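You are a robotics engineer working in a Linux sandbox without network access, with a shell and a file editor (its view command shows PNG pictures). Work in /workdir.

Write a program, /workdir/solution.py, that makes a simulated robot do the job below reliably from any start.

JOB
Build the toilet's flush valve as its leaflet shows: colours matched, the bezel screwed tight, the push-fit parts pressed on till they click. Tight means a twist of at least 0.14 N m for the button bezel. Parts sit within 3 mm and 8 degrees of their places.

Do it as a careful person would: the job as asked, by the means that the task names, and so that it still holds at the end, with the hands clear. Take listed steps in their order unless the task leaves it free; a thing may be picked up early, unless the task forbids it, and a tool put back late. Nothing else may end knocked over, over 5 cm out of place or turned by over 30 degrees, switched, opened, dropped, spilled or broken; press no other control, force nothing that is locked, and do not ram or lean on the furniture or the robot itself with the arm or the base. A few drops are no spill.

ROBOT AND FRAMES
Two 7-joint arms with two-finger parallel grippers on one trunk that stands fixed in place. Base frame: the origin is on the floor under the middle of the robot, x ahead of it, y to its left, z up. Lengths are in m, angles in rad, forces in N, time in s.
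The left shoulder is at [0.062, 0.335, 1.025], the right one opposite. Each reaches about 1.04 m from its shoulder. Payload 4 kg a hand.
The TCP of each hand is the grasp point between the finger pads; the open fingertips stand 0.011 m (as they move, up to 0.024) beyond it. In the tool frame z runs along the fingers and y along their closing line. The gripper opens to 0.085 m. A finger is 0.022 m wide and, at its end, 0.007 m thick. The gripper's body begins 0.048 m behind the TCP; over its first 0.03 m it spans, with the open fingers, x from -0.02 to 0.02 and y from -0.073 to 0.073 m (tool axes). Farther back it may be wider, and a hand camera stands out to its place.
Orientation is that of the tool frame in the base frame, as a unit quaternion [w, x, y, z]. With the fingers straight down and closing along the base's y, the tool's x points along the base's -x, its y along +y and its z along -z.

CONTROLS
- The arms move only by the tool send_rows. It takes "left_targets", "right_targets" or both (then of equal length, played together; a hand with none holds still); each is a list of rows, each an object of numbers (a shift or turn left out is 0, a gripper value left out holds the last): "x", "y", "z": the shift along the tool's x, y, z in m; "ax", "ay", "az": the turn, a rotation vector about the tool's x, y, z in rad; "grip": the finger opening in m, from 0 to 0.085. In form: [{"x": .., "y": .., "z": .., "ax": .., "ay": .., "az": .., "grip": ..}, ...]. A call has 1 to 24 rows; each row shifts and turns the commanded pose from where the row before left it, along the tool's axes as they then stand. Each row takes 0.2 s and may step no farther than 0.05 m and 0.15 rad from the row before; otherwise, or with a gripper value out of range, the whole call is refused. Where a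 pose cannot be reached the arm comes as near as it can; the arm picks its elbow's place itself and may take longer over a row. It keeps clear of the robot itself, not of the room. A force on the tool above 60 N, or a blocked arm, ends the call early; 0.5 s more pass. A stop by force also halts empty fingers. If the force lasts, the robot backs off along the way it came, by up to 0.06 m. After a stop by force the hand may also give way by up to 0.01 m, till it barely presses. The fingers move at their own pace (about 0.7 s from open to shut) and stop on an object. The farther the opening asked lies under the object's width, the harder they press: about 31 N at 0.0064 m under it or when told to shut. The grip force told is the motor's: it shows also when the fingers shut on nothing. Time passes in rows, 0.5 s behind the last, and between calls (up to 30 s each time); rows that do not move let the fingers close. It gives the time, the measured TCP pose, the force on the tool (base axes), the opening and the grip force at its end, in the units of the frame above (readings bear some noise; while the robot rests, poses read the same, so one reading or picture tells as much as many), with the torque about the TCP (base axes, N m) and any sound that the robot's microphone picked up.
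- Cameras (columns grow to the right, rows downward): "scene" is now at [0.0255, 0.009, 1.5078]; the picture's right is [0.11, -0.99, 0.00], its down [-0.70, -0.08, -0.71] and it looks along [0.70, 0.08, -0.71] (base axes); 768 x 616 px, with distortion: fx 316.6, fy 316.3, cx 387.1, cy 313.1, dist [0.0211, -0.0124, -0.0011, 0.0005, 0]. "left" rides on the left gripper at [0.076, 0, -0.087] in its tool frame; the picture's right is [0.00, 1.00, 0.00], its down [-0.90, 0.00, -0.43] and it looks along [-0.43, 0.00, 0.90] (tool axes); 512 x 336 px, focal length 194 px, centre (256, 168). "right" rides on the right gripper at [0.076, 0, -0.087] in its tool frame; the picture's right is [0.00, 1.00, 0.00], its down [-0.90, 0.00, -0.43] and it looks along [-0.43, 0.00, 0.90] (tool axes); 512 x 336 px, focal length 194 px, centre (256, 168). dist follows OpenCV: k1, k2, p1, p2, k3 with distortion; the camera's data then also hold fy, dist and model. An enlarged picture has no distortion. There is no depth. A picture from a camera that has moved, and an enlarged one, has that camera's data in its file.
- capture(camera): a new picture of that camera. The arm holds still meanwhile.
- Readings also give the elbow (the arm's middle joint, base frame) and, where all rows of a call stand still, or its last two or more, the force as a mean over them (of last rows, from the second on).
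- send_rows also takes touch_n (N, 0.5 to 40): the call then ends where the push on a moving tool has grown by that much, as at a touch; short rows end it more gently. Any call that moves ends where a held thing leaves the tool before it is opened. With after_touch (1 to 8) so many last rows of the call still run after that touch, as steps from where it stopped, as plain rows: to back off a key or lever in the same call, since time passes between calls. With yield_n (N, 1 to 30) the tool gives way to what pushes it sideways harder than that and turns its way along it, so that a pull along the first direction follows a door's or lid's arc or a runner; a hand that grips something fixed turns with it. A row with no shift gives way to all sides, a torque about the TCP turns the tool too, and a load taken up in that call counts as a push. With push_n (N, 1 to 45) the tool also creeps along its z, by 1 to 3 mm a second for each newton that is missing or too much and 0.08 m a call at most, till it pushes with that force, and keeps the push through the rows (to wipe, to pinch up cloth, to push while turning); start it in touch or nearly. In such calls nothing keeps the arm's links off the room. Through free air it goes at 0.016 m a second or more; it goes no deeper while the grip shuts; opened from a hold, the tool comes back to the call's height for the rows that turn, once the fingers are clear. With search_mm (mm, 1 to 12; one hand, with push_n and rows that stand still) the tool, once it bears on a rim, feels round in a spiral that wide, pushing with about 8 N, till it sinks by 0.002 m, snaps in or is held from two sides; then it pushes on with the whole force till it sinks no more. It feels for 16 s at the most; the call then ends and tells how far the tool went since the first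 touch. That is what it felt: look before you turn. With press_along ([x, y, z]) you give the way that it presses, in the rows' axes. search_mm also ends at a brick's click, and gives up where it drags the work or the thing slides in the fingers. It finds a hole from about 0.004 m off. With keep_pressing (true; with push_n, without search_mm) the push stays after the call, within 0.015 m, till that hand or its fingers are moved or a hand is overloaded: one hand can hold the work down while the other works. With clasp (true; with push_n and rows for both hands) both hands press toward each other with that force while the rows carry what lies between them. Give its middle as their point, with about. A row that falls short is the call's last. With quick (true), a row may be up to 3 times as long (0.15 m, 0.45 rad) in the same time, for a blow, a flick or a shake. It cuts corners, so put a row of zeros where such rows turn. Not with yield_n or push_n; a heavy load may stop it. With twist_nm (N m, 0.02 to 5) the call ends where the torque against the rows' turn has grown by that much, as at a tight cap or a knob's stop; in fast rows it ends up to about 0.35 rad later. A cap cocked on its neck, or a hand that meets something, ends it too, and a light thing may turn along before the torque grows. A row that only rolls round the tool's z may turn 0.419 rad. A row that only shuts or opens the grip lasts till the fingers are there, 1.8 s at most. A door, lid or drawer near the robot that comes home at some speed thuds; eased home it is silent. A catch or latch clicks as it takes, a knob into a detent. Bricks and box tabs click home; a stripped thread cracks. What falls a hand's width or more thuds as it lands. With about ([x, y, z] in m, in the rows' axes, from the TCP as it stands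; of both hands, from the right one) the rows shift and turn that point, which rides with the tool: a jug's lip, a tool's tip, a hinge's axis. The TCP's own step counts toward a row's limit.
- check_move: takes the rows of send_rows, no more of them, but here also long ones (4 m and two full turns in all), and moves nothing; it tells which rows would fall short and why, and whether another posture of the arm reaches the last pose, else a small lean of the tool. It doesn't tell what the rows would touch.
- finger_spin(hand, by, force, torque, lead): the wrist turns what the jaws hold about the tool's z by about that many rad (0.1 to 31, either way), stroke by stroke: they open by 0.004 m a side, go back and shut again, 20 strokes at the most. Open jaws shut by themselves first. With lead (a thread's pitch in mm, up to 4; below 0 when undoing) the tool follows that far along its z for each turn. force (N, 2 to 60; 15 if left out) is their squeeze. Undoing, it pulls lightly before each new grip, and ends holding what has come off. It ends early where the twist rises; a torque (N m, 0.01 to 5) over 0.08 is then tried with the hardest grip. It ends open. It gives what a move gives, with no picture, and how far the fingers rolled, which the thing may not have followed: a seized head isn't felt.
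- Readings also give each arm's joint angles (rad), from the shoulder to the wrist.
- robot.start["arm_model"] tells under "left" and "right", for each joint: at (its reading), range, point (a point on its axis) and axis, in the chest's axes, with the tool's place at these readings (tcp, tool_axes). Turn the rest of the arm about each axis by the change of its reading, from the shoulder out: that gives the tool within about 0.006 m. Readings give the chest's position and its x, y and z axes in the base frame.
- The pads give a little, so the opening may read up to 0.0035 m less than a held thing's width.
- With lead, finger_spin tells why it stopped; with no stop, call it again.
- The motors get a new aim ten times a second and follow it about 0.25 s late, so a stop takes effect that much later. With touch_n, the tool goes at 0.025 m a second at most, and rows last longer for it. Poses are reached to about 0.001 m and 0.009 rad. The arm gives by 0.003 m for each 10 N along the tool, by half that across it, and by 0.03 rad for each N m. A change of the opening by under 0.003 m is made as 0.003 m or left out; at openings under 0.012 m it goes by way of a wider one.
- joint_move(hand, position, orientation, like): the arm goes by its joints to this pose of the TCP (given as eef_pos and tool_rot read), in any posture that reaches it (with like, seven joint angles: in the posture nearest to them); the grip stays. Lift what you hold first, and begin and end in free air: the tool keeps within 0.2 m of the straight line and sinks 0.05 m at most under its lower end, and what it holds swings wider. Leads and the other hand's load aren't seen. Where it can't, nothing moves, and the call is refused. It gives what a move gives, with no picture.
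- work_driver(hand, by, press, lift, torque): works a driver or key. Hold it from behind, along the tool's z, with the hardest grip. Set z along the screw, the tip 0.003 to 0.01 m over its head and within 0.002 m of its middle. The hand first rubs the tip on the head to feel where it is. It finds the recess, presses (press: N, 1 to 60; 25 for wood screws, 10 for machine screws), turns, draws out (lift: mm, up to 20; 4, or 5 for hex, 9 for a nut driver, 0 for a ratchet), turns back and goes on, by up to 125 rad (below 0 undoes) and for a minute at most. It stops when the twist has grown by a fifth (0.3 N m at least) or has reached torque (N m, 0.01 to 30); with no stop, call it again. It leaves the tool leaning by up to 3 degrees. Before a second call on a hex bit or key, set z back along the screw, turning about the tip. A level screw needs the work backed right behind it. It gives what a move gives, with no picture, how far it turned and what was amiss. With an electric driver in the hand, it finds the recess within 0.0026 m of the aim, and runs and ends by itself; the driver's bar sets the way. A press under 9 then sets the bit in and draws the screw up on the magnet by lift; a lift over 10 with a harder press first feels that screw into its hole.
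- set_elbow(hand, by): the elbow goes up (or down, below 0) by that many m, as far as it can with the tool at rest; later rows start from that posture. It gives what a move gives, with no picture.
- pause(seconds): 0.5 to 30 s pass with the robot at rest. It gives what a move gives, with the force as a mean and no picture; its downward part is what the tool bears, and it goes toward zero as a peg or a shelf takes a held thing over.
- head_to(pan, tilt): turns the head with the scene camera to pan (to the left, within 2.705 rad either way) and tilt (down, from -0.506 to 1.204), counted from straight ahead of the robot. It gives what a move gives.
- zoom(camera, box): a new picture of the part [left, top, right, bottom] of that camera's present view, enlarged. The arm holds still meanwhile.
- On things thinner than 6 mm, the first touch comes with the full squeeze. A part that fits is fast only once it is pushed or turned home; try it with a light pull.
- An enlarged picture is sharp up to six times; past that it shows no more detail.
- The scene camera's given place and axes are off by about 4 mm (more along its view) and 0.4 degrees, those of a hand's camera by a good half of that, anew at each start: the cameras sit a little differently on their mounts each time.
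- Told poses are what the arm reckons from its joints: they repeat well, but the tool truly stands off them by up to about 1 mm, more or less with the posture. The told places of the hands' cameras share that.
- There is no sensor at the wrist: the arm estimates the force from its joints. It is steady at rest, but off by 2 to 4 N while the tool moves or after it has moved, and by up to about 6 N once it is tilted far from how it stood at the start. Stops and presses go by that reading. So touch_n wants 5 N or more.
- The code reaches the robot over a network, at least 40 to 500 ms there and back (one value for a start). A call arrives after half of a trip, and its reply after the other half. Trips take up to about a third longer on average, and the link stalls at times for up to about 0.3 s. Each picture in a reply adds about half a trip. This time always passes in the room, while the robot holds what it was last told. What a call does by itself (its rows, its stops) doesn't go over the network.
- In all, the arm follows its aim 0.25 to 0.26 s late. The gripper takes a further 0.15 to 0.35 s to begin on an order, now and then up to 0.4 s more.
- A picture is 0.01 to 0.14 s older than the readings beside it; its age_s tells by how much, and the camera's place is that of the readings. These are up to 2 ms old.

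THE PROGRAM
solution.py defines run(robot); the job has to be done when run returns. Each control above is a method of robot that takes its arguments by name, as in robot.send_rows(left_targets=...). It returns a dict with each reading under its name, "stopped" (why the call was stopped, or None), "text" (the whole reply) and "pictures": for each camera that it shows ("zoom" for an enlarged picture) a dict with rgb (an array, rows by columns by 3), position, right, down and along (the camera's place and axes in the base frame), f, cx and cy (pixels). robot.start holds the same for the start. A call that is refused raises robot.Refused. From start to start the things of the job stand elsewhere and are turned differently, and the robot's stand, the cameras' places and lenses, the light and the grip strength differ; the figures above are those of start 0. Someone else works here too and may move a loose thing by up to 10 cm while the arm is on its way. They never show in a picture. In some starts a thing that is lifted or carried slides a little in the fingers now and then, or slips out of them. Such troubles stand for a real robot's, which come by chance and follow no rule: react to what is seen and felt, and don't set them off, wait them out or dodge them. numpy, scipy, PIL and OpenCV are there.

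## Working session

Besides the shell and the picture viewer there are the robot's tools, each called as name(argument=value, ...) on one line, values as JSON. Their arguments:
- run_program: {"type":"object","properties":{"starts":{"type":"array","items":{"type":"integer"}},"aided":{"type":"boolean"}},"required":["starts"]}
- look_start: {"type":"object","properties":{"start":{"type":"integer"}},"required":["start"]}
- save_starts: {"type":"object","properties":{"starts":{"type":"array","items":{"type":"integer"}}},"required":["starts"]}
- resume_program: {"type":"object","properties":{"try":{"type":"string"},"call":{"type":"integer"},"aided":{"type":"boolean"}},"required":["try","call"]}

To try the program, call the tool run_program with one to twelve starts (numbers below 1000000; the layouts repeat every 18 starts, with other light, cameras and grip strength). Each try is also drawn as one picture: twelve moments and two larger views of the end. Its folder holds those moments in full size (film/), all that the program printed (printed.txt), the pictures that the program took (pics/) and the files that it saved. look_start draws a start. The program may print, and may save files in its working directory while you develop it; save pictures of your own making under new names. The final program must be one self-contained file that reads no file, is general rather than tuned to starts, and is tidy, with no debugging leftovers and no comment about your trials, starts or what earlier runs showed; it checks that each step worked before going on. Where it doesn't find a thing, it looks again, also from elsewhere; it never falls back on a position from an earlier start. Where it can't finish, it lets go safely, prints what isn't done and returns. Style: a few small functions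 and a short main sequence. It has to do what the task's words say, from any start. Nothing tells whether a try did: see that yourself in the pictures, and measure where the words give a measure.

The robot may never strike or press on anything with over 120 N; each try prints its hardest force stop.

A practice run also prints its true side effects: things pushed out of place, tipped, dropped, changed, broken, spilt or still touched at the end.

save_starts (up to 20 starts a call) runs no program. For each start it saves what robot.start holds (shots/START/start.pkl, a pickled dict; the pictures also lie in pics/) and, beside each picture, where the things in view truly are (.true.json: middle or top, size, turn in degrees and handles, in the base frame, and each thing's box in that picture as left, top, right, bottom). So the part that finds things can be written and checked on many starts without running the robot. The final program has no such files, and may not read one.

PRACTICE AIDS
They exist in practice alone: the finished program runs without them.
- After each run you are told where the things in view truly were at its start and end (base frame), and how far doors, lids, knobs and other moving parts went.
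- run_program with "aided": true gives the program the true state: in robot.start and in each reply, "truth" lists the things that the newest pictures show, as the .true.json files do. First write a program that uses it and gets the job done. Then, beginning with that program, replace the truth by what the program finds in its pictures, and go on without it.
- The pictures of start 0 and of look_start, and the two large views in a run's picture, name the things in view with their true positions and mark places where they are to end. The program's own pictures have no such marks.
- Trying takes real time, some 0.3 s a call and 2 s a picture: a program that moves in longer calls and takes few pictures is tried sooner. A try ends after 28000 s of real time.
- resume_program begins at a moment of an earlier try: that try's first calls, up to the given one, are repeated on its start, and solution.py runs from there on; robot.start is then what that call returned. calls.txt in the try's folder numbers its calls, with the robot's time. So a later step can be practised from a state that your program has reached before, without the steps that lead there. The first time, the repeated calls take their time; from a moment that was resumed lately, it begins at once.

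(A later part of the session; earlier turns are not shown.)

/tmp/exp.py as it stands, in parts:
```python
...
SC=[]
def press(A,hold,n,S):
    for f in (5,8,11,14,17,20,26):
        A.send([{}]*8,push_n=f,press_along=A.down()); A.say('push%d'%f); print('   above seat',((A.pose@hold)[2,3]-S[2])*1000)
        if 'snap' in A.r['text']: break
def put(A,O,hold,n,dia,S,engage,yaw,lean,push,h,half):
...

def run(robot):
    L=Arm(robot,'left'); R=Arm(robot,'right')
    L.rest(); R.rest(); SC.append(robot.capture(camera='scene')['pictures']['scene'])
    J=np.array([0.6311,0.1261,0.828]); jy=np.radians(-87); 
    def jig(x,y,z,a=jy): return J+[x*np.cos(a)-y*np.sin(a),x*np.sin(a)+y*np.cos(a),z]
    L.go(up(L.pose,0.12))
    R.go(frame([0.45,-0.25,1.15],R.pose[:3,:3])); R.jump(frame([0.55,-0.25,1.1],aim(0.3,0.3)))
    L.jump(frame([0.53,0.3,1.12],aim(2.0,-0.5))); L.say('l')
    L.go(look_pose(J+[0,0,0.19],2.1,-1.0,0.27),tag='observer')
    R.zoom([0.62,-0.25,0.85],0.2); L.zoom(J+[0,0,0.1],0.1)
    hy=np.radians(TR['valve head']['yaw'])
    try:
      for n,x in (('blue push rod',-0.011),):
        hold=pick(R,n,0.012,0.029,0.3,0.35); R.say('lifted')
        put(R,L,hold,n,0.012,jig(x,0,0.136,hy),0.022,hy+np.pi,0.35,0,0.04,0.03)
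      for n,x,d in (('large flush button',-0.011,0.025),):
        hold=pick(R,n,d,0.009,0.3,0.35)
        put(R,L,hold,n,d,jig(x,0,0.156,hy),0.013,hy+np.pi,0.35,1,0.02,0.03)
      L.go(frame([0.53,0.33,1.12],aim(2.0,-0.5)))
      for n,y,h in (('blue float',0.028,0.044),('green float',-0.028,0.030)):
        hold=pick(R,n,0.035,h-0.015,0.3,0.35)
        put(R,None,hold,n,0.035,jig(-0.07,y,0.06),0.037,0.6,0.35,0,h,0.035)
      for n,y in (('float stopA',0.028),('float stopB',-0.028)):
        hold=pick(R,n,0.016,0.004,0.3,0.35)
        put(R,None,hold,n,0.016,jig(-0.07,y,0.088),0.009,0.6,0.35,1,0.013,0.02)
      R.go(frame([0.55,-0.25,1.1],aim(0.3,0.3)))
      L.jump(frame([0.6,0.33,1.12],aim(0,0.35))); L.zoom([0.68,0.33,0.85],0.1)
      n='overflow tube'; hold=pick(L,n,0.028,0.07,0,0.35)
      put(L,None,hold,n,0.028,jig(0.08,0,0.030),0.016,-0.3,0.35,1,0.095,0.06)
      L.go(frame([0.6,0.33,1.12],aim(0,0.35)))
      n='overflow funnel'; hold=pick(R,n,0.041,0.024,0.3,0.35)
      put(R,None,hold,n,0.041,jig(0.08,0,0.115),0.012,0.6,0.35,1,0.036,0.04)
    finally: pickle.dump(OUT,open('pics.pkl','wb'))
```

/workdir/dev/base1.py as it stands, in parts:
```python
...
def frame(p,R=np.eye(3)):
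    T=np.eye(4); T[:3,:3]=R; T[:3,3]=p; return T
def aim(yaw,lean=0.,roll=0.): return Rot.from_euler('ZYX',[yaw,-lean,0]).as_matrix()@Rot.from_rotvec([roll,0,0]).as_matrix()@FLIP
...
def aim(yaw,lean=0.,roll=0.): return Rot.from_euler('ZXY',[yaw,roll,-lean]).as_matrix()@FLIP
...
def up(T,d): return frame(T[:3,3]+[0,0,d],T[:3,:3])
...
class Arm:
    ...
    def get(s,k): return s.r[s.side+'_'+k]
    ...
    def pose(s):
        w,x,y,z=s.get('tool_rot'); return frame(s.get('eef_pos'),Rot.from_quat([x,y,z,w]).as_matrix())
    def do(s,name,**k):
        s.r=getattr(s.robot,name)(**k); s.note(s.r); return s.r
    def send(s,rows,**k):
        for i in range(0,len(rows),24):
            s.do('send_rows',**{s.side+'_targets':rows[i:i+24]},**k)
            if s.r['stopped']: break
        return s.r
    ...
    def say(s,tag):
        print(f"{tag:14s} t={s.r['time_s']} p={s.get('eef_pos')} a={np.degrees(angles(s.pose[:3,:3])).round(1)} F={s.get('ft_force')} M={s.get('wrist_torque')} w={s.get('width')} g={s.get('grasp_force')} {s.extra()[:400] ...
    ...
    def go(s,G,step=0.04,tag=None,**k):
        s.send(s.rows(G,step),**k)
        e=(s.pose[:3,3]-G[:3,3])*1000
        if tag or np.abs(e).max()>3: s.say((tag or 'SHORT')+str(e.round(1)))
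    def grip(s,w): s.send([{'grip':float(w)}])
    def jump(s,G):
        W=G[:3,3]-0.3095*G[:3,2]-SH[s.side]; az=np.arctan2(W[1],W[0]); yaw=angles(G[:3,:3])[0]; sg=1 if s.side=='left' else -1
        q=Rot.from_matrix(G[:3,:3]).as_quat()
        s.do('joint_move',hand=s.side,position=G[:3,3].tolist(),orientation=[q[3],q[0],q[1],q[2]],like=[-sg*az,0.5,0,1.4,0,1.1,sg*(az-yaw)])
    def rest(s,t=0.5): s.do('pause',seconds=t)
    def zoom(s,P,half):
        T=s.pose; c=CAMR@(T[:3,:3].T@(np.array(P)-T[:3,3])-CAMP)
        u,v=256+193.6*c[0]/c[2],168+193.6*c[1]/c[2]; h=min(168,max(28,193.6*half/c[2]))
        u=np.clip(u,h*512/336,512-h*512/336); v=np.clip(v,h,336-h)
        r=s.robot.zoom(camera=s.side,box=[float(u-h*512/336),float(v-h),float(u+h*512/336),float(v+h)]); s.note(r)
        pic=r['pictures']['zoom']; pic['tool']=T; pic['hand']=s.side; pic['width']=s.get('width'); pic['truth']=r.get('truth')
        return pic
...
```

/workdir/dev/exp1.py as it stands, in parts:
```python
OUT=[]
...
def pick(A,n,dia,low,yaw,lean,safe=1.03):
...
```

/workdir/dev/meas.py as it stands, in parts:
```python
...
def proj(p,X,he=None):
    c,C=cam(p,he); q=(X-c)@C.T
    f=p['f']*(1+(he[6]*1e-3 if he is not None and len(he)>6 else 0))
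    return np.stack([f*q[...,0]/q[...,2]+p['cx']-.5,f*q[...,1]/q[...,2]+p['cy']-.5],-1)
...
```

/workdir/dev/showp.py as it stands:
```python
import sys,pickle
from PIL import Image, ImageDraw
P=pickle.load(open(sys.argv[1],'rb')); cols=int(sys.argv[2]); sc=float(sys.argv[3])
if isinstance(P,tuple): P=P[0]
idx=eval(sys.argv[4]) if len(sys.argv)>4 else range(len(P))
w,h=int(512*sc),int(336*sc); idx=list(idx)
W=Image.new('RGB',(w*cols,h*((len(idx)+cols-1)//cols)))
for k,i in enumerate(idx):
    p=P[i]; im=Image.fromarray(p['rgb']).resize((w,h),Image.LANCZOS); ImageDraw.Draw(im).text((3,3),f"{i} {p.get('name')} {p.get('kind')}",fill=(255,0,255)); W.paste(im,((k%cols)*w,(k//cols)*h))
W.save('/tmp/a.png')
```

resume_program(try="runs/015_start8", call=371, aided=true)

```text
start 8: the program ran to its end; ended at 510 s after 24 calls; force stops 0; side effects: none; picture: runs/016_start8/film.png
truly, at the start (base frame, m): flush valve outlet middle [0.631, 0.126, 0.876], turned -87.0 degrees; seal washer middle [0.581, 0.323, 0.843], turned -85.0 degrees; lift piston middle [0.697, 0.389, 0.873], turned -138.0 degrees; blue float middle [0.653, -0.08, 0.85], turned 37.0 degrees; blue push rod middle [0.707, -0.317, 0.852], turned -58.0 degrees; green float middle [0.623, -0.163, 0.847], turned -92.0 degrees; green push rod middle [0.616, -0.343, 0.852], turned -83.0 degrees; valve cage middle [0.668, 0.501, 0.882], turned -85.0 degrees; valve head middle [0.566, 0.492, 0.849], turned -85.0 degrees; button bezel middle [0.595, 0.41, 0.841], turned 94.0 degrees; overflow tube middle [0.682, 0.331, 0.879], turned -85.0 degrees; overflow funnel middle [0.616, -0.221, 0.85], turned -14.0 degrees; float stop middle [0.671, -0.149, 0.838], turned -27.0 degrees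; float stop middle [0.582, -0.149, 0.838], turned 51.0 degrees; large flush button middle [0.545, -0.277, 0.842], turned 21.0 degrees; small flush button middle [0.675, -0.313, 0.842], turned 75.0 degrees
truly, at the end (base frame, m): flush valve outlet middle [0.632, 0.126, 0.876], turned -87.0 degrees; seal washer middle [0.631, 0.125, 0.86], turned -104.0 degrees; lift piston middle [0.632, 0.125, 0.904], turned -155.0 degrees; blue float middle [0.656, 0.197, 0.88], turned 57.0 degrees; green float middle [0.623, -0.163, 0.847], turned -92.0 degrees; green push rod middle [0.616, -0.343, 0.852], turned -83.0 degrees; valve cage middle [0.632, 0.126, 0.908], turned -124.0 degrees; valve head middle [0.681, -0.022, 0.857], turned 87.0 degrees; button bezel middle [0.669, -0.022, 0.857], turned -93.0 degrees; overflow tube middle [0.682, 0.331, 0.879], turned -85.0 degrees; overflow funnel middle [0.616, -0.221, 0.85], turned -14.0 degrees; float stop middle [0.671, -0.149, 0.838], turned -27.0 degrees; float stop middle [0.582, -0.149, 0.838], turned 51.0 degrees; large flush button middle [0.652, -0.023, 0.845], turned -105.0 degrees; small flush button middle [0.675, -0.313, 0.842], turned 75.0 degrees; valve fittings tray middle [0.625, -0.253, 0.84], turned -92.0 degrees
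truly, parts that move: ultraviolet box lid turns from 0 (shut) to 100 (open) degrees: -0 at the start, -0 to -0 on the way, -0 at the end
 of reach, approached as far as the arm can: row 1 (row 1: joint 4 at its end (1 is at the shoulder); short by 0.012 m and 0.0 rad)
r              t=498.2 p=[0.6485, 0.1917, 1.0186] a=[34.6 20.7  0.1] F=[-1.0, 1.3, -1.3] M=[-0.12, -0.17, -0.28] w=0.0428 g=0.1 right hand out of reach, approached as far as the arm can: row 1 (row 1: joint 4 at its end (1 is at the shoulder); short by 0.012 m and 0.0 rad)
   truth flush valve outlet [0.631, 0.126, 0.876] -87.0 0 [0.828, 0.925]
r              t=499.3 p=[0.6485, 0.1917, 1.0189] a=[34.6 20.7  0.1] F=[-0.7, 1.3, -1.4] M=[-0.13, -0.13, -0.27] w=0.0468 g=0.0 
   truth flush valve outlet [0.631, 0.126, 0.876] -87.0 0 [0.828, 0.925]
r              t=501.0 p=[0.6457, 0.1516, 1.0202] a=[32.7 20.7  0.1] F=[0.5, 1.7, -0.7] M=[-0.18, 0.21, -0.14] w=0.0468 g=0.1 
   truth flush valve outlet [0.631, 0.126, 0.876] -87.0 0 [0.828, 0.925]
r              t=501.9 p=[0.6383, 0.1169, 1.022] a=[31.1 20.7  0.5] F=[-1.9, 2.7, -0.8] M=[0.41, 0.28, 0.02] w=0.0476 g=2.6 
   truth flush valve outlet [0.632, 0.126, 0.876] -87.0 0 [0.828, 0.925]
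r              t=502.8 p=[0.6376, 0.0746, 1.0284] a=[29.  21.2  0.6] F=[0.1, -0.2, 3.2] M=[0.52, 0.02, 0.03] w=0.0472 g=1.0 heard: pop
   truth flush valve outlet [0.632, 0.126, 0.876] -87.0 0 [0.828, 0.925]
r              t=504.4 p=[0.635, 0.0335, 1.0236] a=[26.8 20.7  0.2] F=[1.0, -2.8, 0.9] M=[0.29, 0.14, 0.04] w=0.0468 g=0.0 
   truth flush valve outlet [0.632, 0.126, 0.876] -87.0 0 [0.828, 0.925]
r              t=506.0 p=[0.6313, -0.0061, 1.0243] a=[24.7 20.3  0.3] F=[0.6, -0.2, -0.5] M=[0.02, 0.11, -0.11] w=0.0468 g=0.1 heard: thud
   truth flush valve outlet [0.632, 0.126, 0.876] -87.0 0 [0.828, 0.925]
r              t=507.0 p=[0.628, -0.0457, 1.0267] a=[23.  20.1  0.1] F=[1.7, -1.1, -1.3] M=[0.26, 0.32, 0.03] w=0.0468 g=0.1 
   truth flush valve outlet [0.632, 0.126, 0.876] -87.0 0 [0.828, 0.925]
r              t=508.1 p=[0.6242, -0.0853, 1.0273] a=[20.8 20.   0.2] F=[-0.9, 1.4, -0.8] M=[-0.11, 0.08, -0.09] w=0.0468 g=0.0 
   truth flush valve outlet [0.632, 0.126, 0.876] -87.0 0 [0.828, 0.925]
r              t=509.1 p=[0.6214, -0.1242, 1.0288] a=[19.2 20.   0.1] F=[-0.4, 0.0, 0.6] M=[-0.01, 0.01, -0.04] w=0.0468 g=0.1 
   truth flush valve outlet [0.632, 0.126, 0.876] -87.0 0 [0.828, 0.925]
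r              t=510.1 p=[0.6172, -0.1647, 1.0292] a=[17.3 20.   0.3] F=[-0.4, -0.1, -1.0] M=[0.0, -0.02, -0.07] w=0.0468 g=0.1 
   truth flush valve outlet [0.632, 0.126, 0.876] -87.0 0 [0.828, 0.925]
```

```bash
cd /workdir; python - <<'EOF'
s=open('/tmp/exp.py').read()
s=s[:s.index('def run(robot)')]
s+='''
def run(robot):
    L=Arm(robot,'left'); R=Arm(robot,'right')
    L.rest(); R.rest(); SC.append(robot.capture(camera='scene')['pictures']['scene'])
    J=np.array([0.6311,0.1259,0.828]); jy=np.radians(-87); 
    def jig(x,y,z,a=jy): return J+[x*np.cos(a)-y*np.sin(a),x*np.sin(a)+y*np.cos(a),z]
    def out():
        R.go(frame([*R.pose[:2,3],1.03],aim(0.6,0.55))); R.go(frame([*R.pose[:2,3],1.07],aim(0.6,0.55)));R.go(frame([0.6,-0.15,1.07],aim(0.3,0.55)))
    out(); R.zoom([0.62,-0.25,0.85],0.2)
    try:
      for n,y,h in (('green float',-0.028,0.030),):
        hold=pick(R,n,0.035,h-0.015,0.3,0.55,1.06)
        put(R,None,hold,n,0.035,jig(-0.07,y,0.06),0.037,1.2,0.55,0,h,0.035); out()
      for n,y in (('float stopB',0.028),('float stopA',-0.028)):
        hold=pick(R,n,0.016,0.004,1.3 if n[-1]=='A' else 0.3,0.55,1.07)
        put(R,None,hold,n,0.016,jig(-0.07,y,0.088),0.009,0.6 if y>0 else 1.2,0.55,1,0.013,0.02); out(); R.zoom([0.62,-0.25,0.85],0.2)
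      R.go(frame([0.55,-0.25,1.1],aim(0.3,0.3)))
      L.jump(frame([0.6,0.33,1.12],aim(0,0.35))); L.zoom([0.68,0.33,0.85],0.1)
      n='overflow tube'; hold=pick(L,n,0.028,0.07,0,0.35,1.05)
      put(L,None,hold,n,0.028,jig(0.08,0,0.030),0.016,-1.5,-0.0+0.35,1,0.095,0.06) if 0 else None
      L.go(frame([0.55,0.2,1.15],aim(0,0.35))); R.go(frame([0.5,-0.35,1.1],aim(0.3,0.3)))
      put(L,None,hold,n,0.028,jig(0.08,0,0.030),0.016,-0.3,0.35,1,0.095,0.06)
      L.go(up(L.pose,0.06)); L.go(frame([0.6,0.33,1.12],aim(0,0.35))); R.zoom([0.62,-0.25,0.85],0.2)
      n='overflow funnel'; hold=pick(R,n,0.041,0.024,0.3,0.35,1.06)
      put(R,None,hold,n,0.041,jig(0.08,0,0.115),0.012,0.8,0.35,1,0.036,0.04)
    finally: pickle.dump(OUT,open('pics.pkl','wb'))
'''
s=s.replace("def press(A,hold,n,S):\n","def press(A,hold,n,S):\n    if A.get('grasp_force')<5 or 'snap' in A.r['text']: return\n")
open('/tmp/exp.py','w').write(s)
EOF
cat dev/base1.py dev/exp1.py /tmp/exp.py > solution.py
```

```text
(no output)
```

resume_program(try="runs/015_start8", call=371, aided=true)

```text
start 8: the program ran to its end; ended at 724 s after 193 calls; force stops 0; side effects: none; picture: runs/017_start8/film.png
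truly, at the start (base frame, m): flush valve outlet middle [0.631, 0.126, 0.876], turned -87.0 degrees; seal washer middle [0.581, 0.323, 0.843], turned -85.0 degrees; lift piston middle [0.697, 0.389, 0.873], turned -138.0 degrees; blue float middle [0.653, -0.08, 0.85], turned 37.0 degrees; blue push rod middle [0.707, -0.317, 0.852], turned -58.0 degrees; green float middle [0.623, -0.163, 0.847], turned -92.0 degrees; green push rod middle [0.616, -0.343, 0.852], turned -83.0 degrees; valve cage middle [0.668, 0.501, 0.882], turned -85.0 degrees; valve head middle [0.566, 0.492, 0.849], turned -85.0 degrees; button bezel middle [0.595, 0.41, 0.841], turned 94.0 degrees; overflow tube middle [0.682, 0.331, 0.879], turned -85.0 degrees; overflow funnel middle [0.616, -0.221, 0.85], turned -14.0 degrees; float stop middle [0.671, -0.149, 0.838], turned -27.0 degrees; float stop middle [0.582, -0.149, 0.838], turned 51.0 degrees; large flush button middle [0.545, -0.277, 0.842], turned 21.0 degrees; small flush button middle [0.675, -0.313, 0.842], turned 75.0 degrees
truly, at the end (base frame, m): flush valve outlet middle [0.629, 0.127, 0.876], turned -88.0 degrees; seal washer middle [0.628, 0.127, 0.86], turned -105.0 degrees; lift piston middle [0.629, 0.128, 0.904], turned -156.0 degrees; blue float middle [0.654, 0.198, 0.88], turned 56.0 degrees; green float middle [0.599, 0.197, 0.873], turned -43.0 degrees; green push rod middle [0.616, -0.343, 0.852], turned -83.0 degrees; valve cage middle [0.629, 0.127, 0.908], turned -125.0 degrees; valve head middle [0.629, 0.127, 0.967], turned -113.0 degrees; button bezel middle [0.629, 0.127, 0.979], turned 80.0 degrees; overflow tube middle [0.631, 0.047, 0.906], turned -107.0 degrees; overflow funnel middle [0.626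, 0.049, 0.966], turned 20.0 degrees; float stop middle [0.671, -0.149, 0.838], turned -27.0 degrees; float stop middle [0.665, 0.206, 0.908], turned 80.0 degrees; large flush button middle [0.633, 0.138, 0.994], turned 72.0 degrees; small flush button middle [0.675, -0.313, 0.842], turned 75.0 degrees; silver ring middle [0.78, 0.01, 0.832], turned -90.0 degrees
truly, parts that move: battery tester test button slides from 0 (shut) to 3 (open) mm: -0 at the start, -0 to -0 on the way, -0 at the end; ultraviolet box start button slides from 0 (shut) to 3 (open) mm: -0 at the start, -0 to -0 on the way, -0 at the end
 0.9838] a=[-16.9  20.3  -0. ] F=[0.6, 1.0, 1.4] M=[-0.05, 0.18, -0.18] w=0.036 g=0.1 
up             t=675.8 p=[0.6298, 0.0493, 1.0139] a=[-16.9  20.3  -0. ] F=[0.7, -0.2, 1.1] M=[0.03, 0.21, 0.03] w=0.036 g=0.0 
   truth overflow tube [0.631, 0.048, 0.907] -107.0 0 [0.859, 0.954]
   settle 4 [0.4  0.72 0.  ]
grip overflow funnel t=693.3 p=[0.6113, -0.2231, 0.88] a=[17.6 20.2  0. ] F=[0.5, 0.3, -0.7] M=[-0.02, 0.24, -0.06] w=0.0407 g=25.3 
   truth overflow funnel [0.635, 0.046, 0.99] 15.0 0 [0.972, 1.008]
   e [-0.9  -0.13  0.52]   e [ 0.25  0.39 -0.27]   e [ 0.45 -0.71  0.03]   e [ 0.1  -0.03  0.22]
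SHORT[ 0.8 -0.2 14.6] t=706.4 p=[0.6324, 0.0429, 1.0026] a=[45.7 20.  -0.4] F=[0.7, -1.2, -0.7] M=[0.27, 0.12, 0.04] w=0.0407 g=25.9 stopped in row 4 (right hand): the force on the tool changed by as much as was asked; the commanded pose now lies on the row's line, as far along as the tool got
down           t=706.4 p=[0.6324, 0.0429, 1.0026] a=[45.7 20.  -0.4] F=[0.7, -1.2, -0.7] M=[0.27, 0.12, 0.04] w=0.0407 g=25.9 stopped in row 4 (right hand): the force on the tool changed by as much as was asked; the commanded pose now lies on the row's line, as far along as the tool got
   above seat 11.586894191656704
push5          t=708.7 p=[0.6325, 0.0429, 1.0023] a=[45.6 20.3 -0.5] F=[0.3, -1.9, 5.1] M=[0.14, 0.08, -0.05] w=0.0407 g=25.7 
   above seat 11.31511495152948
push8          t=710.9 p=[0.6326, 0.0426, 1.0022] a=[45.7 20.5 -0.6] F=[0.3, -1.6, 7.6] M=[0.08, 0.06, -0.03] w=0.0407 g=25.0 
   above seat 11.23410935400293
push11         t=713.0 p=[0.6333, 0.0424, 1.0019] a=[45.5 20.6 -0.8] F=[-0.3, -2.2, 10.8] M=[-0.03, -0.04, -0.01] w=0.0407 g=25.1 
   above seat 10.952622698899184
push14         t=715.2 p=[0.6352, 0.0418, 1.0012] a=[45.5 20.9 -1. ] F=[-0.4, -3.3, 14.4] M=[0.07, -0.22, 0.03] w=0.0407 g=25.8 
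   above seat 10.284323845060396
push17         t=717.4 p=[0.6341, 0.0425, 1.0007] a=[45.5 21.1 -1. ] F=[0.1, -2.7, 16.5] M=[0.08, -0.06, 0.04] w=0.0407 g=25.5 heard: snap
   above seat 9.797207485082282
open           t=720.0 p=[0.6347, 0.0424, 1.0005] a=[45.5 21.  -0.9] F=[-0.7, -1.6, -0.8] M=[0.31, 0.03, 0.06] w=0.0489 g=0.1 
SHORT[ -1.4   0.7 -16.4] t=722.2 p=[0.6333, 0.0431, 1.0344] a=[46.  20.  -0.3] F=[0.1, -1.4, -0.4] M=[0.18, 0.08, -0.16] w=0.0489 g=0.1 
up             t=724.0 p=[0.6333, 0.0431, 1.064] a=[46.  19.9 -0.2] F=[0.1, 0.4, -1.5] M=[0.03, 0.03, -0.19] w=0.0489 g=0.0 
   truth overflow funnel [0.626, 0.049, 0.966] 20.0 34 [0.935, 0.996]
```

```bash
cd /workdir; cut -c1-220 runs/017_start8/printed.txt | sed 's/stopped in row.*/STOP/;s/ M=.*w=/ w=/;s/ a=\[[^]]*\]//' | head -n 88 | awk '{ if ($1=="above") printf "  ^%.1f", $3; else printf "\n%s", $0 }' | tr -s ' '; python dev/showp.py runs/017_start8/pics.pkl 4 0.8
```

```text
 settle 0 [ 0.15 -0.14 0. ]
grip green float t=510.5 p=[0.6151, -0.1653, 0.8725] F=[1.0, -0.9, -0.5] w=0.036 g=26.0 
 truth green float [0.598, 0.196, 0.958] -40.0 0 [0.943, 0.973]
 e [ 0.19 -1.98 -5.44] e [-0.6 -1.88 -7.58] e [-0.6 -2.38 -8.22] e [-0.89 -2.94 -8.37]
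SHORT[-0.5 0.7 49.6] t=522.5 p=[0.5944, 0.1908, 0.9751] F=[-4.7, 1.3, 0.1] w=0.036 g=26.1 STOP
down t=522.5 p=[0.5944, 0.1908, 0.9751] F=[-4.7, 1.3, 0.1] w=0.036 g=26.1 STOP ^46.8
open t=524.9 p=[0.5944, 0.1913, 0.9758] F=[-4.1, 1.9, 0.7] w=0.0428 g=0.0 
up t=529.0 p=[0.5964, 0.1901, 1.0562] F=[-1.1, -0.2, -0.1] w=0.0428 g=0.0 
 truth green float [0.599, 0.194, 0.873] -41.0 0 [0.858, 0.888]
 settle 4 [-0.41 -0.28 0. ]
grip float stopB t=544.9 p=[0.5733, -0.1518, 0.8626] F=[-0.4, -1.4, 0.8] w=0.016 g=22.4 
 truth float stopB [0.582, -0.149, 0.838] 51.0 0 [0.832, 0.845]
 e [-0.26 -1.07 -6.16] e [-1.44 -1.13 -7.48] e [-1.72 -0.99 -9.4 ] e [ -2.62 -0.79 -11.22]
SHORT[ 1.7 0.1 22.6] t=557.0 p=[0.6515, 0.1933, 0.9662] F=[-0.1, -0.5, -0.4] w=0.0155 g=21.9 STOP
down t=557.0 p=[0.6515, 0.1933, 0.9662] F=[-0.1, -0.5, -0.4] w=0.0155 g=21.9 STOP ^19.7
push5 t=559.2 p=[0.6531, 0.1941, 0.9632] F=[3.0, -0.1, 4.6] w=0.0155 g=21.8 ^16.7
push8 t=561.4 p=[0.6544, 0.194, 0.9598] F=[4.3, 0.3, 6.6] w=0.0155 g=22.4 ^13.3
push11 t=563.6 p=[0.655, 0.1943, 0.9585] F=[5.5, 0.4, 10.4] w=0.0155 g=22.2 ^12.0
push14 t=565.7 p=[0.6554, 0.1948, 0.9573] F=[5.7, 0.0, 12.9] w=0.0155 g=22.3 ^10.9
push17 t=567.9 p=[0.6561, 0.1952, 0.9557] F=[6.2, 0.6, 17.1] w=0.0155 g=22.3 ^9.3
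push20 t=570.0 p=[0.6566, 0.1953, 0.955] F=[6.0, 0.4, 20.0] w=0.0155 g=22.3 ^8.6
push26 t=572.2 p=[0.6581, 0.1966, 0.9514] F=[9.0, 3.4, 23.9] w=0.0155 g=22.1 ^5.0
open t=575.3 p=[0.6582, 0.1966, 0.9506] F=[0.7, -1.0, 0.1] w=0.0244 g=0.2 
SHORT[ -7. -4.2 -29. ] t=577.5 p=[0.6512, 0.1924, 0.972] F=[-0.9, -0.6, -0.9] w=0.0244 g=0.2 
up t=579.5 p=[0.6519, 0.1927, 1.003] F=[0.9, -0.8, 1.0] w=0.0244 g=0.0 
 truth float stopB [0.582, -0.149, 0.838] 51.0 0 [0.832, 0.845]
SHORT[-0.1 -1.2 11.1] t=591.7 p=[0.6686, -0.1586, 0.8739] F=[-0.3, -1.2, -1.5] w=0.0284 g=0.1 STOP
 settle 4 [-0.51 -0.18 0. ]
grip float stopA t=596.7 p=[0.6684, -0.1573, 0.8728] F=[-0.6, -1.5, -1.5] w=0.0071 g=0.0 
 truth float stopA [0.665, 0.205, 0.908] 81.0 0 [0.902, 0.915]
 e [ 0.67 -0.13 -0.38] e [-0.34 0.12 -2.87] e [-0.85 -0.65 -5. ] e [-0.93 -1.56 -6.04]
SHORT[ 0. 1.2 18.9] t=608.8 p=[0.5958, 0.189, 0.9727] F=[0.0, 1.5, -1.8] w=0.0071 g=0.0 STOP
down t=608.8 p=[0.5958, 0.189, 0.9727] F=[0.0, 1.5, -1.8] w=0.0071 g=0.0 STOP ^16.1
open t=611.3 p=[0.5937, 0.1906, 0.9734] F=[-2.6, 2.4, -0.9] w=0.0239 g=0.0 
up t=615.4 p=[0.596, 0.1881, 1.0523] F=[-0.9, 0.0, -1.0] w=0.0239 g=0.1 
 truth float stopA [0.671, -0.149, 0.838] -27.0 0 [0.832, 0.845]
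 settle 3 [ 0.09 -0.16 0. ]
grip overflow tube t=638.6 p=[0.6762, 0.3314, 0.9284] F=[1.1, 0.1, 2.0] w=0.0284 g=31.2 
 truth overflow tube [0.636, 0.046, 0.938] -106.0 0 [0.891, 0.986]
 e [ 0.12 -0.45 -0.44] e [ 0.22 -0.15 0.66] e [ 0.02 0.05 -0.34] e [0.12 0.05 0.06]
SHORT[-0.7 -2.1 11. ] t=653.4 p=[0.6285, 0.0463, 0.9624] F=[0.0, -2.3, 0.9] w=0.028 g=30.6 STOP
down t=653.4 p=[0.6285, 0.0463, 0.9624] F=[0.0, -2.3, 0.9] w=0.028 g=30.6 STOP ^8.0
push5 t=655.6 p=[0.6291, 0.0469, 0.9629] F=[-1.0, -2.7, 4.4] w=0.028 g=29.9 ^8.5
push8 t=657.8 p=[0.6287, 0.0465, 0.9619] F=[-1.2, -4.0, 7.2] w=0.028 g=30.5 ^7.5
push11 t=659.9 p=[0.6287, 0.0459, 0.9599] F=[-0.8, -4.4, 11.0] w=0.028 g=30.3 ^5.5
push14 t=662.1 p=[0.6292, 0.045, 0.958] F=[-1.1, -5.0, 13.1] w=0.028 g=30.2 ^3.7
push17 t=664.3 p=[0.6293, 0.0446, 0.9556] F=[-3.3, -3.8, 17.5] w=0.028 g=29.8 ^1.3
push20 t=666.4 p=[0.6293, 0.0445, 0.9555] F=[-2.8, -3.4, 19.5] w=0.028 g=30.6 ^1.2
push26 t=668.6 p=[0.6297, 0.0443, 0.955] F=[-5.5, -3.3, 25.7] w=0.028 g=30.2 ^0.8
open t=671.8 p=[0.6294, 0.0413, 0.955] F=[0.8, -4.7, 0.3] w=0.0356 g=0.1 
SHORT[ 0.3 8.1 -21.2] t=674.0 p=[0.6297, 0.0494, 0.9838] F=[0.6, 1.0, 1.4] w=0.036 g=0.1 
up t=675.8 p=[0.6298, 0.0493, 1.0139] F=[0.7, -0.2, 1.1] w=0.036 g=0.0 
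 truth overflow tube [0.631, 0.048, 0.907] -107.0 0 [0.859, 0.954]
 settle 4 [0.4 0.72 0. ]
grip overflow funnel t=693.3 p=[0.6113, -0.2231, 0.88] F=[0.5, 0.3, -0.7] w=0.0407 g=25.3 
 truth overflow funnel [0.635, 0.046, 0.99] 15.0 0 [0.972, 1.008]
 e [-0.9 -0.13 0.52] e [ 0.25 0.39 -0.27] e [ 0.45 -0.71 0.03] e [ 0.1 -0.03 0.22]
SHORT[ 0.8 -0.2 14.6] t=706.4 p=[0.6324, 0.0429, 1.0026] F=[0.7, -1.2, -0.7] w=0.0407 g=25.9 STOP
down t=706.4 p=[0.6324, 0.0429, 1.0026] F=[0.7, -1.2, -0.7] w=0.0407 g=25.9 STOP ^11.6
push5 t=708.7 p=[0.6325, 0.0429, 1.0023] F=[0.3, -1.9, 5.1] w=0.0407 g=25.7 ^11.3
push8 t=710.9 p=[0.6326, 0.0426, 1.0022] F=[0.3, -1.6, 7.6] w=0.0407 g=25.0 ^11.2
push11 t=713.0 p=[0.6333, 0.0424, 1.0019] F=[-0.3, -2.2, 10.8] w=0.0407 g=25.1 ^11.0
push14 t=715.2 p=[0.6352, 0.0418, 1.0012] F=[-0.4, -3.3, 14.4] w=0.0407 g=25.8 ^10.3
push17 t=717.4 p=[0.6341, 0.0425, 1.0007] F=[0.1, -2.7, 16.5] w=0.0407 g=25.5 heard: snap ^9.8
```

View /tmp/a.png

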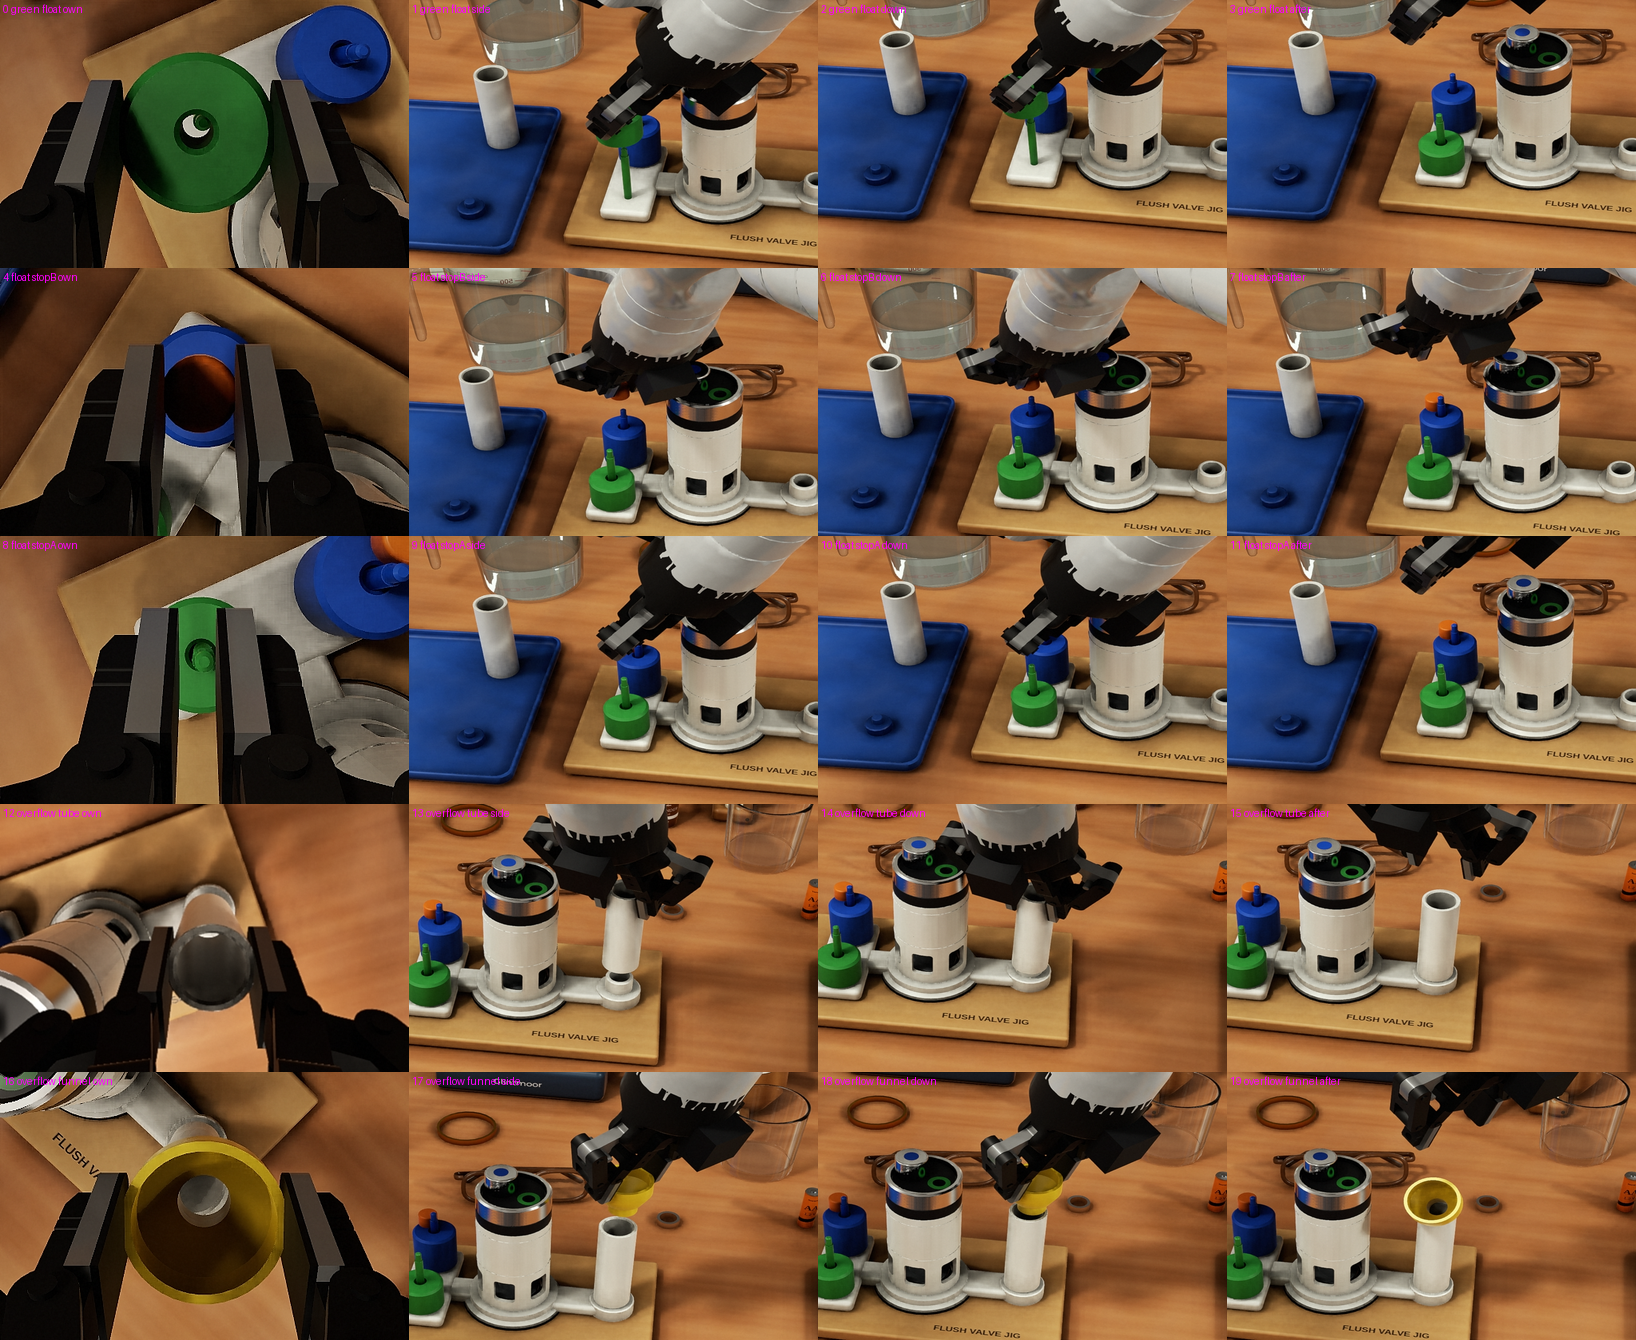

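```bash
cd /workdir; python - <<'EOF'
import pickle,numpy as np
P=pickle.load(open('runs/007_start8/pics.pkl','rb'))
print(type(P),len(P))
if isinstance(P,tuple): P=P[0]
for p in P: print({k:(np.round(v,3).tolist() if k in('position','along','f') else type(v).__name__) for k,v in p.items() if k not in ('rgb','right','down','cx','cy')})
EOF
tail -n 30 runs/007_start8/solution.py; python dev/showp.py runs/007_start8/pics.pkl 3 1.0
```

```text
<class 'list'> 6
{'position': [0.453, -0.193, 1.372], 'along': [0.163, 0.585, -0.795], 'f': 517.0, 'age_s': 'float', 'tool': 'ndarray', 'hand': 'str', 'width': 'float', 'truth': 'list', 'other': 'ndarray'}
{'position': [0.453, -0.193, 1.372], 'along': [0.163, 0.585, -0.795], 'f': 517.0, 'age_s': 'float', 'tool': 'ndarray', 'hand': 'str', 'width': 'float', 'truth': 'list', 'other': 'ndarray', 'ow': 'float'}
{'position': [0.453, -0.193, 1.372], 'along': [0.163, 0.585, -0.795], 'f': 517.0, 'age_s': 'float', 'tool': 'ndarray', 'hand': 'str', 'width': 'float', 'truth': 'list', 'other': 'ndarray', 'ow': 'float'}
{'position': [0.453, -0.193, 1.372], 'along': [0.163, 0.585, -0.795], 'f': 517.0, 'age_s': 'float', 'tool': 'ndarray', 'hand': 'str', 'width': 'float', 'truth': 'list', 'other': 'ndarray', 'ow': 'float'}
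{'position': [0.453, -0.193, 1.372], 'along': [0.163, 0.585, -0.795], 'f': 517.0, 'age_s': 'float', 'tool': 'ndarray', 'hand': 'str', 'width': 'float', 'truth': 'list', 'other': 'ndarray', 'ow': 'float'}
{'position': [0.453, -0.193, 1.372], 'along': [0.163, 0.585, -0.795], 'f': 517.0, 'age_s': 'float', 'tool': 'ndarray', 'hand': 'str', 'width': 'float', 'truth': 'list', 'other': 'ndarray'}
        u,v=256+193.6*c[0]/c[2],168+193.6*c[1]/c[2]; h=min(168,max(28,193.6*half/c[2]))
        u=np.clip(u,h*512/336,512-h*512/336); v=np.clip(v,h,336-h)
        r=s.robot.zoom(camera=s.side,box=[float(u-h*512/336),float(v-h),float(u+h*512/336),float(v+h)]); s.note(r)
        pic=r['pictures']['zoom']; pic['tool']=T; pic['hand']=s.side; pic['width']=s.get('width'); pic['truth']=r.get('truth')
        return pic
    def down(s): return (s.pose[:3,:3].T@[0,0,-1]).tolist()
def look_pose(P,yaw,lean,dist,d=(-0.36,0,0.93)):
    R=aim(yaw,lean); return frame(np.array(P)-R@np.array(d)*dist-R@CAMP,R)
def run(robot):
    L=Arm(robot,'left'); R=Arm(robot,'right'); out=[]
    R.jump(frame([0.4,-0.45,1.1],aim(0,0.2))); R.say('park')
    L.jump(frame([0.6,0.2,1.05],aim(0,0.3))); L.say('park'); print(L.get('joint angles'))
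    for d in (0.0001,0.0003,-0.0003,0.001,-0.001):
        for i in range(6):
            L.send([{'y':d}]); a=L.pose[:3,3]; L.rest(); print(d,a,L.pose[:3,3],np.degrees(angles(L.pose[:3,:3])).round(2))
    for k in range(6):
        G=frame([0.6+0.02*np.sin(k*2),0.2+0.02*np.cos(k*2),1.02+0.02*(k%2)],aim(0.2*k,0.3))
        for i in range(4):
            L.go(G); e0=(L.pose[:3,3]-G[:3,3])*1000; L.rest(); print(k,i,e0.round(1),((L.pose[:3,3]-G[:3,3])*1000).round(1),np.degrees(angles(L.pose[:3,:3])-angles(G[:3,:3])).round(2))
    # gripper from the side
    L.go(frame([0.52,0.05,1.03],aim(0,0)))
    R.jump(look_pose([0.52,0.05,1.09],1.3,1.1,0.38)); R.rest()
    out.append(R.zoom([0.52,0.05,1.10],0.12))
    out[-1]['other']=L.pose
    L.go(frame([0.52,0.05,1.03],aim(-1.57,0)))
    for w in (0.085,0.06,0.035,0.015):
        L.grip(w); L.rest(); L.say('w'); out.append(R.zoom([0.52,0.05,1.10],0.12)); out[-1]['other']=L.pose; out[-1]['ow']=L.get('width')
    L.go(frame([0.52,0.05,1.03],aim(1.57,0)))
    out.append(R.zoom([0.52,0.05,1.10],0.12)); out[-1]['other']=L.pose
    pickle.dump(out,open('pics.pkl','wb'))
```

View /tmp/a.png

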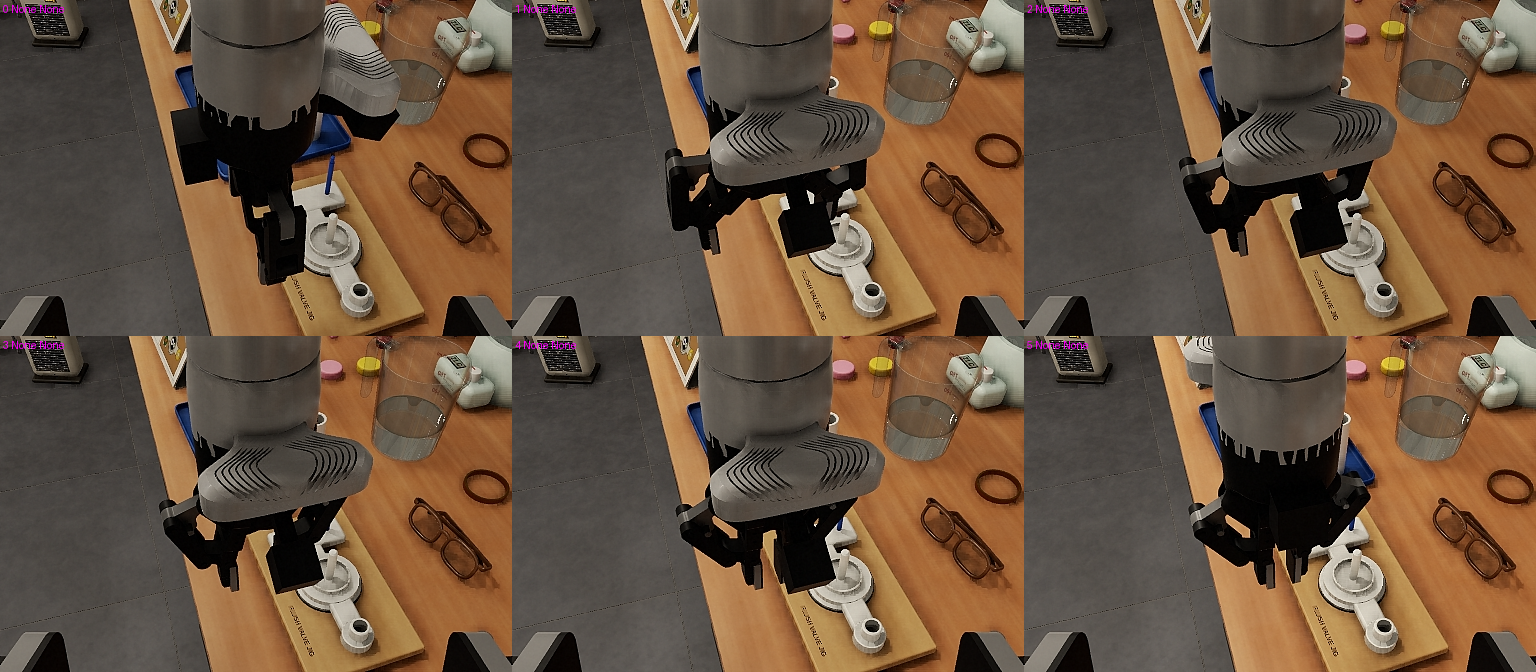

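```bash
cd /workdir; cat > /tmp/exp2.py <<'EOF'
def run(robot):
    L=Arm(robot,'left'); R=Arm(robot,'right'); out=[]
    R.jump(frame([0.4,-0.5,1.1],aim(0,0.2)))
    c=robot.start['pictures']['scene']; C=np.array([c['right'],c['down'],c['along']])
    P=np.array([0.58,0.0,1.2]); v=P+[0,0.06,0]-c['position']; v/=np.linalg.norm(v)
    z=np.array([0,-1.,0]); z-=v*(z@v); z/=np.linalg.norm(z)
    def shot():
        L.rest(); q=C@(P+[0,0.07,0]-c['position']); u,w=c['cx']+c['f']*q[0]/q[2],c['cy']+c['f']*q[1]/q[2]
        p=robot.zoom(camera='scene',box=[u-75,w-60,u+75,w+60])['pictures']['zoom']; p['other']=L.pose; p['ow']=L.get('width'); out.append(p)
    x=np.cross(v,z); x*=np.sign(x[2]); Rm=np.array([x,np.cross(z,x),z]).T; q=Rot.from_matrix(Rm).as_quat()
    L.go(up(L.pose,0.1))
    L.do('joint_move',hand='left',position=P.tolist(),orientation=[q[3],q[0],q[1],q[2]]); L.say('a'); shot()
    L.grip(0.016); shot()
    s=1 if Rm[:,1]@v>0 else -1
    L.send([{'az':s*np.pi/8}]*4); L.say('b'); shot()
    for w in (0.04,0.062,0.085): L.grip(w); shot()
    pickle.dump(out,open('pics.pkl','wb'))
EOF
cat dev/base1.py dev/exp1.py /tmp/exp2.py > solution.py
```

```text
(no output)
```

run_program(starts=[8])

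```text
start 8: the program ran to its end; ended at 26 s after 20 calls; force stops 0; side effects: none; picture: runs/018_start8/film.png
truly, at the start (base frame, m): flush valve outlet middle [0.631, 0.126, 0.876], turned -87.0 degrees; seal washer middle [0.581, 0.323, 0.843], turned -85.0 degrees; lift piston middle [0.697, 0.389, 0.873], turned -138.0 degrees; blue float middle [0.653, -0.08, 0.85], turned 37.0 degrees; blue push rod middle [0.707, -0.317, 0.852], turned -58.0 degrees; green float middle [0.623, -0.163, 0.847], turned -92.0 degrees; green push rod middle [0.616, -0.343, 0.852], turned -83.0 degrees; valve cage middle [0.668, 0.501, 0.882], turned -85.0 degrees; valve head middle [0.566, 0.492, 0.849], turned -85.0 degrees; button bezel middle [0.595, 0.41, 0.841], turned 94.0 degrees; overflow tube middle [0.682, 0.331, 0.879], turned -85.0 degrees; overflow funnel middle [0.616, -0.221, 0.85], turned -14.0 degrees; float stop middle [0.671, -0.149, 0.838], turned -27.0 degrees; float stop middle [0.582, -0.149, 0.838], turned 51.0 degrees; large flush button middle [0.545, -0.277, 0.842], turned 21.0 degrees; small flush button middle [0.675, -0.313, 0.842], turned 75.0 degrees
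truly, at the end (base frame, m): flush valve outlet middle [0.631, 0.126, 0.876], turned -87.0 degrees; seal washer middle [0.581, 0.323, 0.843], turned -85.0 degrees; lift piston middle [0.697, 0.389, 0.873], turned -138.0 degrees; blue float middle [0.653, -0.08, 0.85], turned 37.0 degrees; blue push rod middle [0.707, -0.317, 0.852], turned -58.0 degrees; green float middle [0.623, -0.163, 0.847], turned -92.0 degrees; green push rod middle [0.616, -0.343, 0.852], turned -83.0 degrees; valve cage middle [0.668, 0.501, 0.882], turned -85.0 degrees; valve head middle [0.566, 0.492, 0.849], turned -85.0 degrees; button bezel middle [0.595, 0.41, 0.841], turned 94.0 degrees; overflow tube middle [0.682, 0.331, 0.879], turned -85.0 degrees; overflow funnel middle [0.616, -0.221, 0.85], turned -14.0 degrees; float stop middle [0.671, -0.149, 0.838], turned -27.0 degrees; float stop middle [0.582, -0.149, 0.838], turned 51.0 degrees; large flush button middle [0.545, -0.277, 0.842], turned 21.0 degrees; small flush button middle [0.675, -0.313, 0.842], turned 75.0 degrees
SHORT[ 0.   0.6 -5.4] t=7.9 p=[0.3546, 0.1261, 1.2744] a=[ 1.8e+02 -1.0e-01  1.0e-01] F=[0.3, -0.1, -1.6] M=[0.02, 0.08, -0.04] w=0.0853 g=0.2 left hand out of reach, approached as far as the arm can: row 3 (row 3: joint 6 at its end (1 is at the shoulder); short by 0.005 m and 0.0 rad)
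a              t=11.9 p=[0.5806, 0.0, 1.2] a=[-85.4  87.6 -30.1] F=[1.7, -0.2, -0.6] M=[-0.05, 0.11, -0.41] w=0.0853 g=0.2 
b              t=18.1 p=[0.5798, -0.0001, 1.1994] a=[ 90.5 -86.2 -59.4] F=[1.6, 0.8, 0.5] M=[0.16, 0.15, -0.4] w=0.0164 g=0.1
```

```bash
cd /workdir; cat > /tmp/g.py <<'EOF'
import pickle,numpy as np,cv2,sys
sys.path.insert(0,'dev'); from meas import proj
P=pickle.load(open('runs/018_start8/pics.pkl','rb')); ims=[]
for i in (1,2,3,5):
    p=P[i]; T=p['other']; im=(255*(p['rgb']/255.)**0.55).astype(np.uint8).copy(); im=cv2.resize(im,None,fx=1.3,fy=1.3,interpolation=cv2.INTER_CUBIC); ax=0 if i<2 else 1
    def pt(a,z):
        X=np.zeros(3); X[ax]=a; X[2]=z; return tuple(((proj(p,T[:3,:3]@X+T[:3,3])+.5)*1.3).round().astype(int))
    for z in range(-220,41,20):
        cv2.line(im,pt(-.1,z/1e3),pt(.1,z/1e3),(0,255,255) if z else (255,0,0),1); cv2.putText(im,str(z),pt(-.105,z/1e3),0,0.4,(255,0,255))
    for a in range(-100,101,20):
        cv2.line(im,pt(a/1e3,-.22),pt(a/1e3,.04),(0,255,255) if a else (255,0,0),1); cv2.putText(im,str(a),pt(a/1e3,0.042),0,0.4,(255,0,255))
    cv2.putText(im,str(p['ow']),(5,15),0,0.5,(255,0,255)); ims.append(im[40:-60])
cv2.imwrite('/tmp/a.png',np.vstack([np.hstack(ims[:2]),np.hstack(ims[2:])])[...,::-1])
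EOF
python /tmp/g.py
```

```text
(no output)
```

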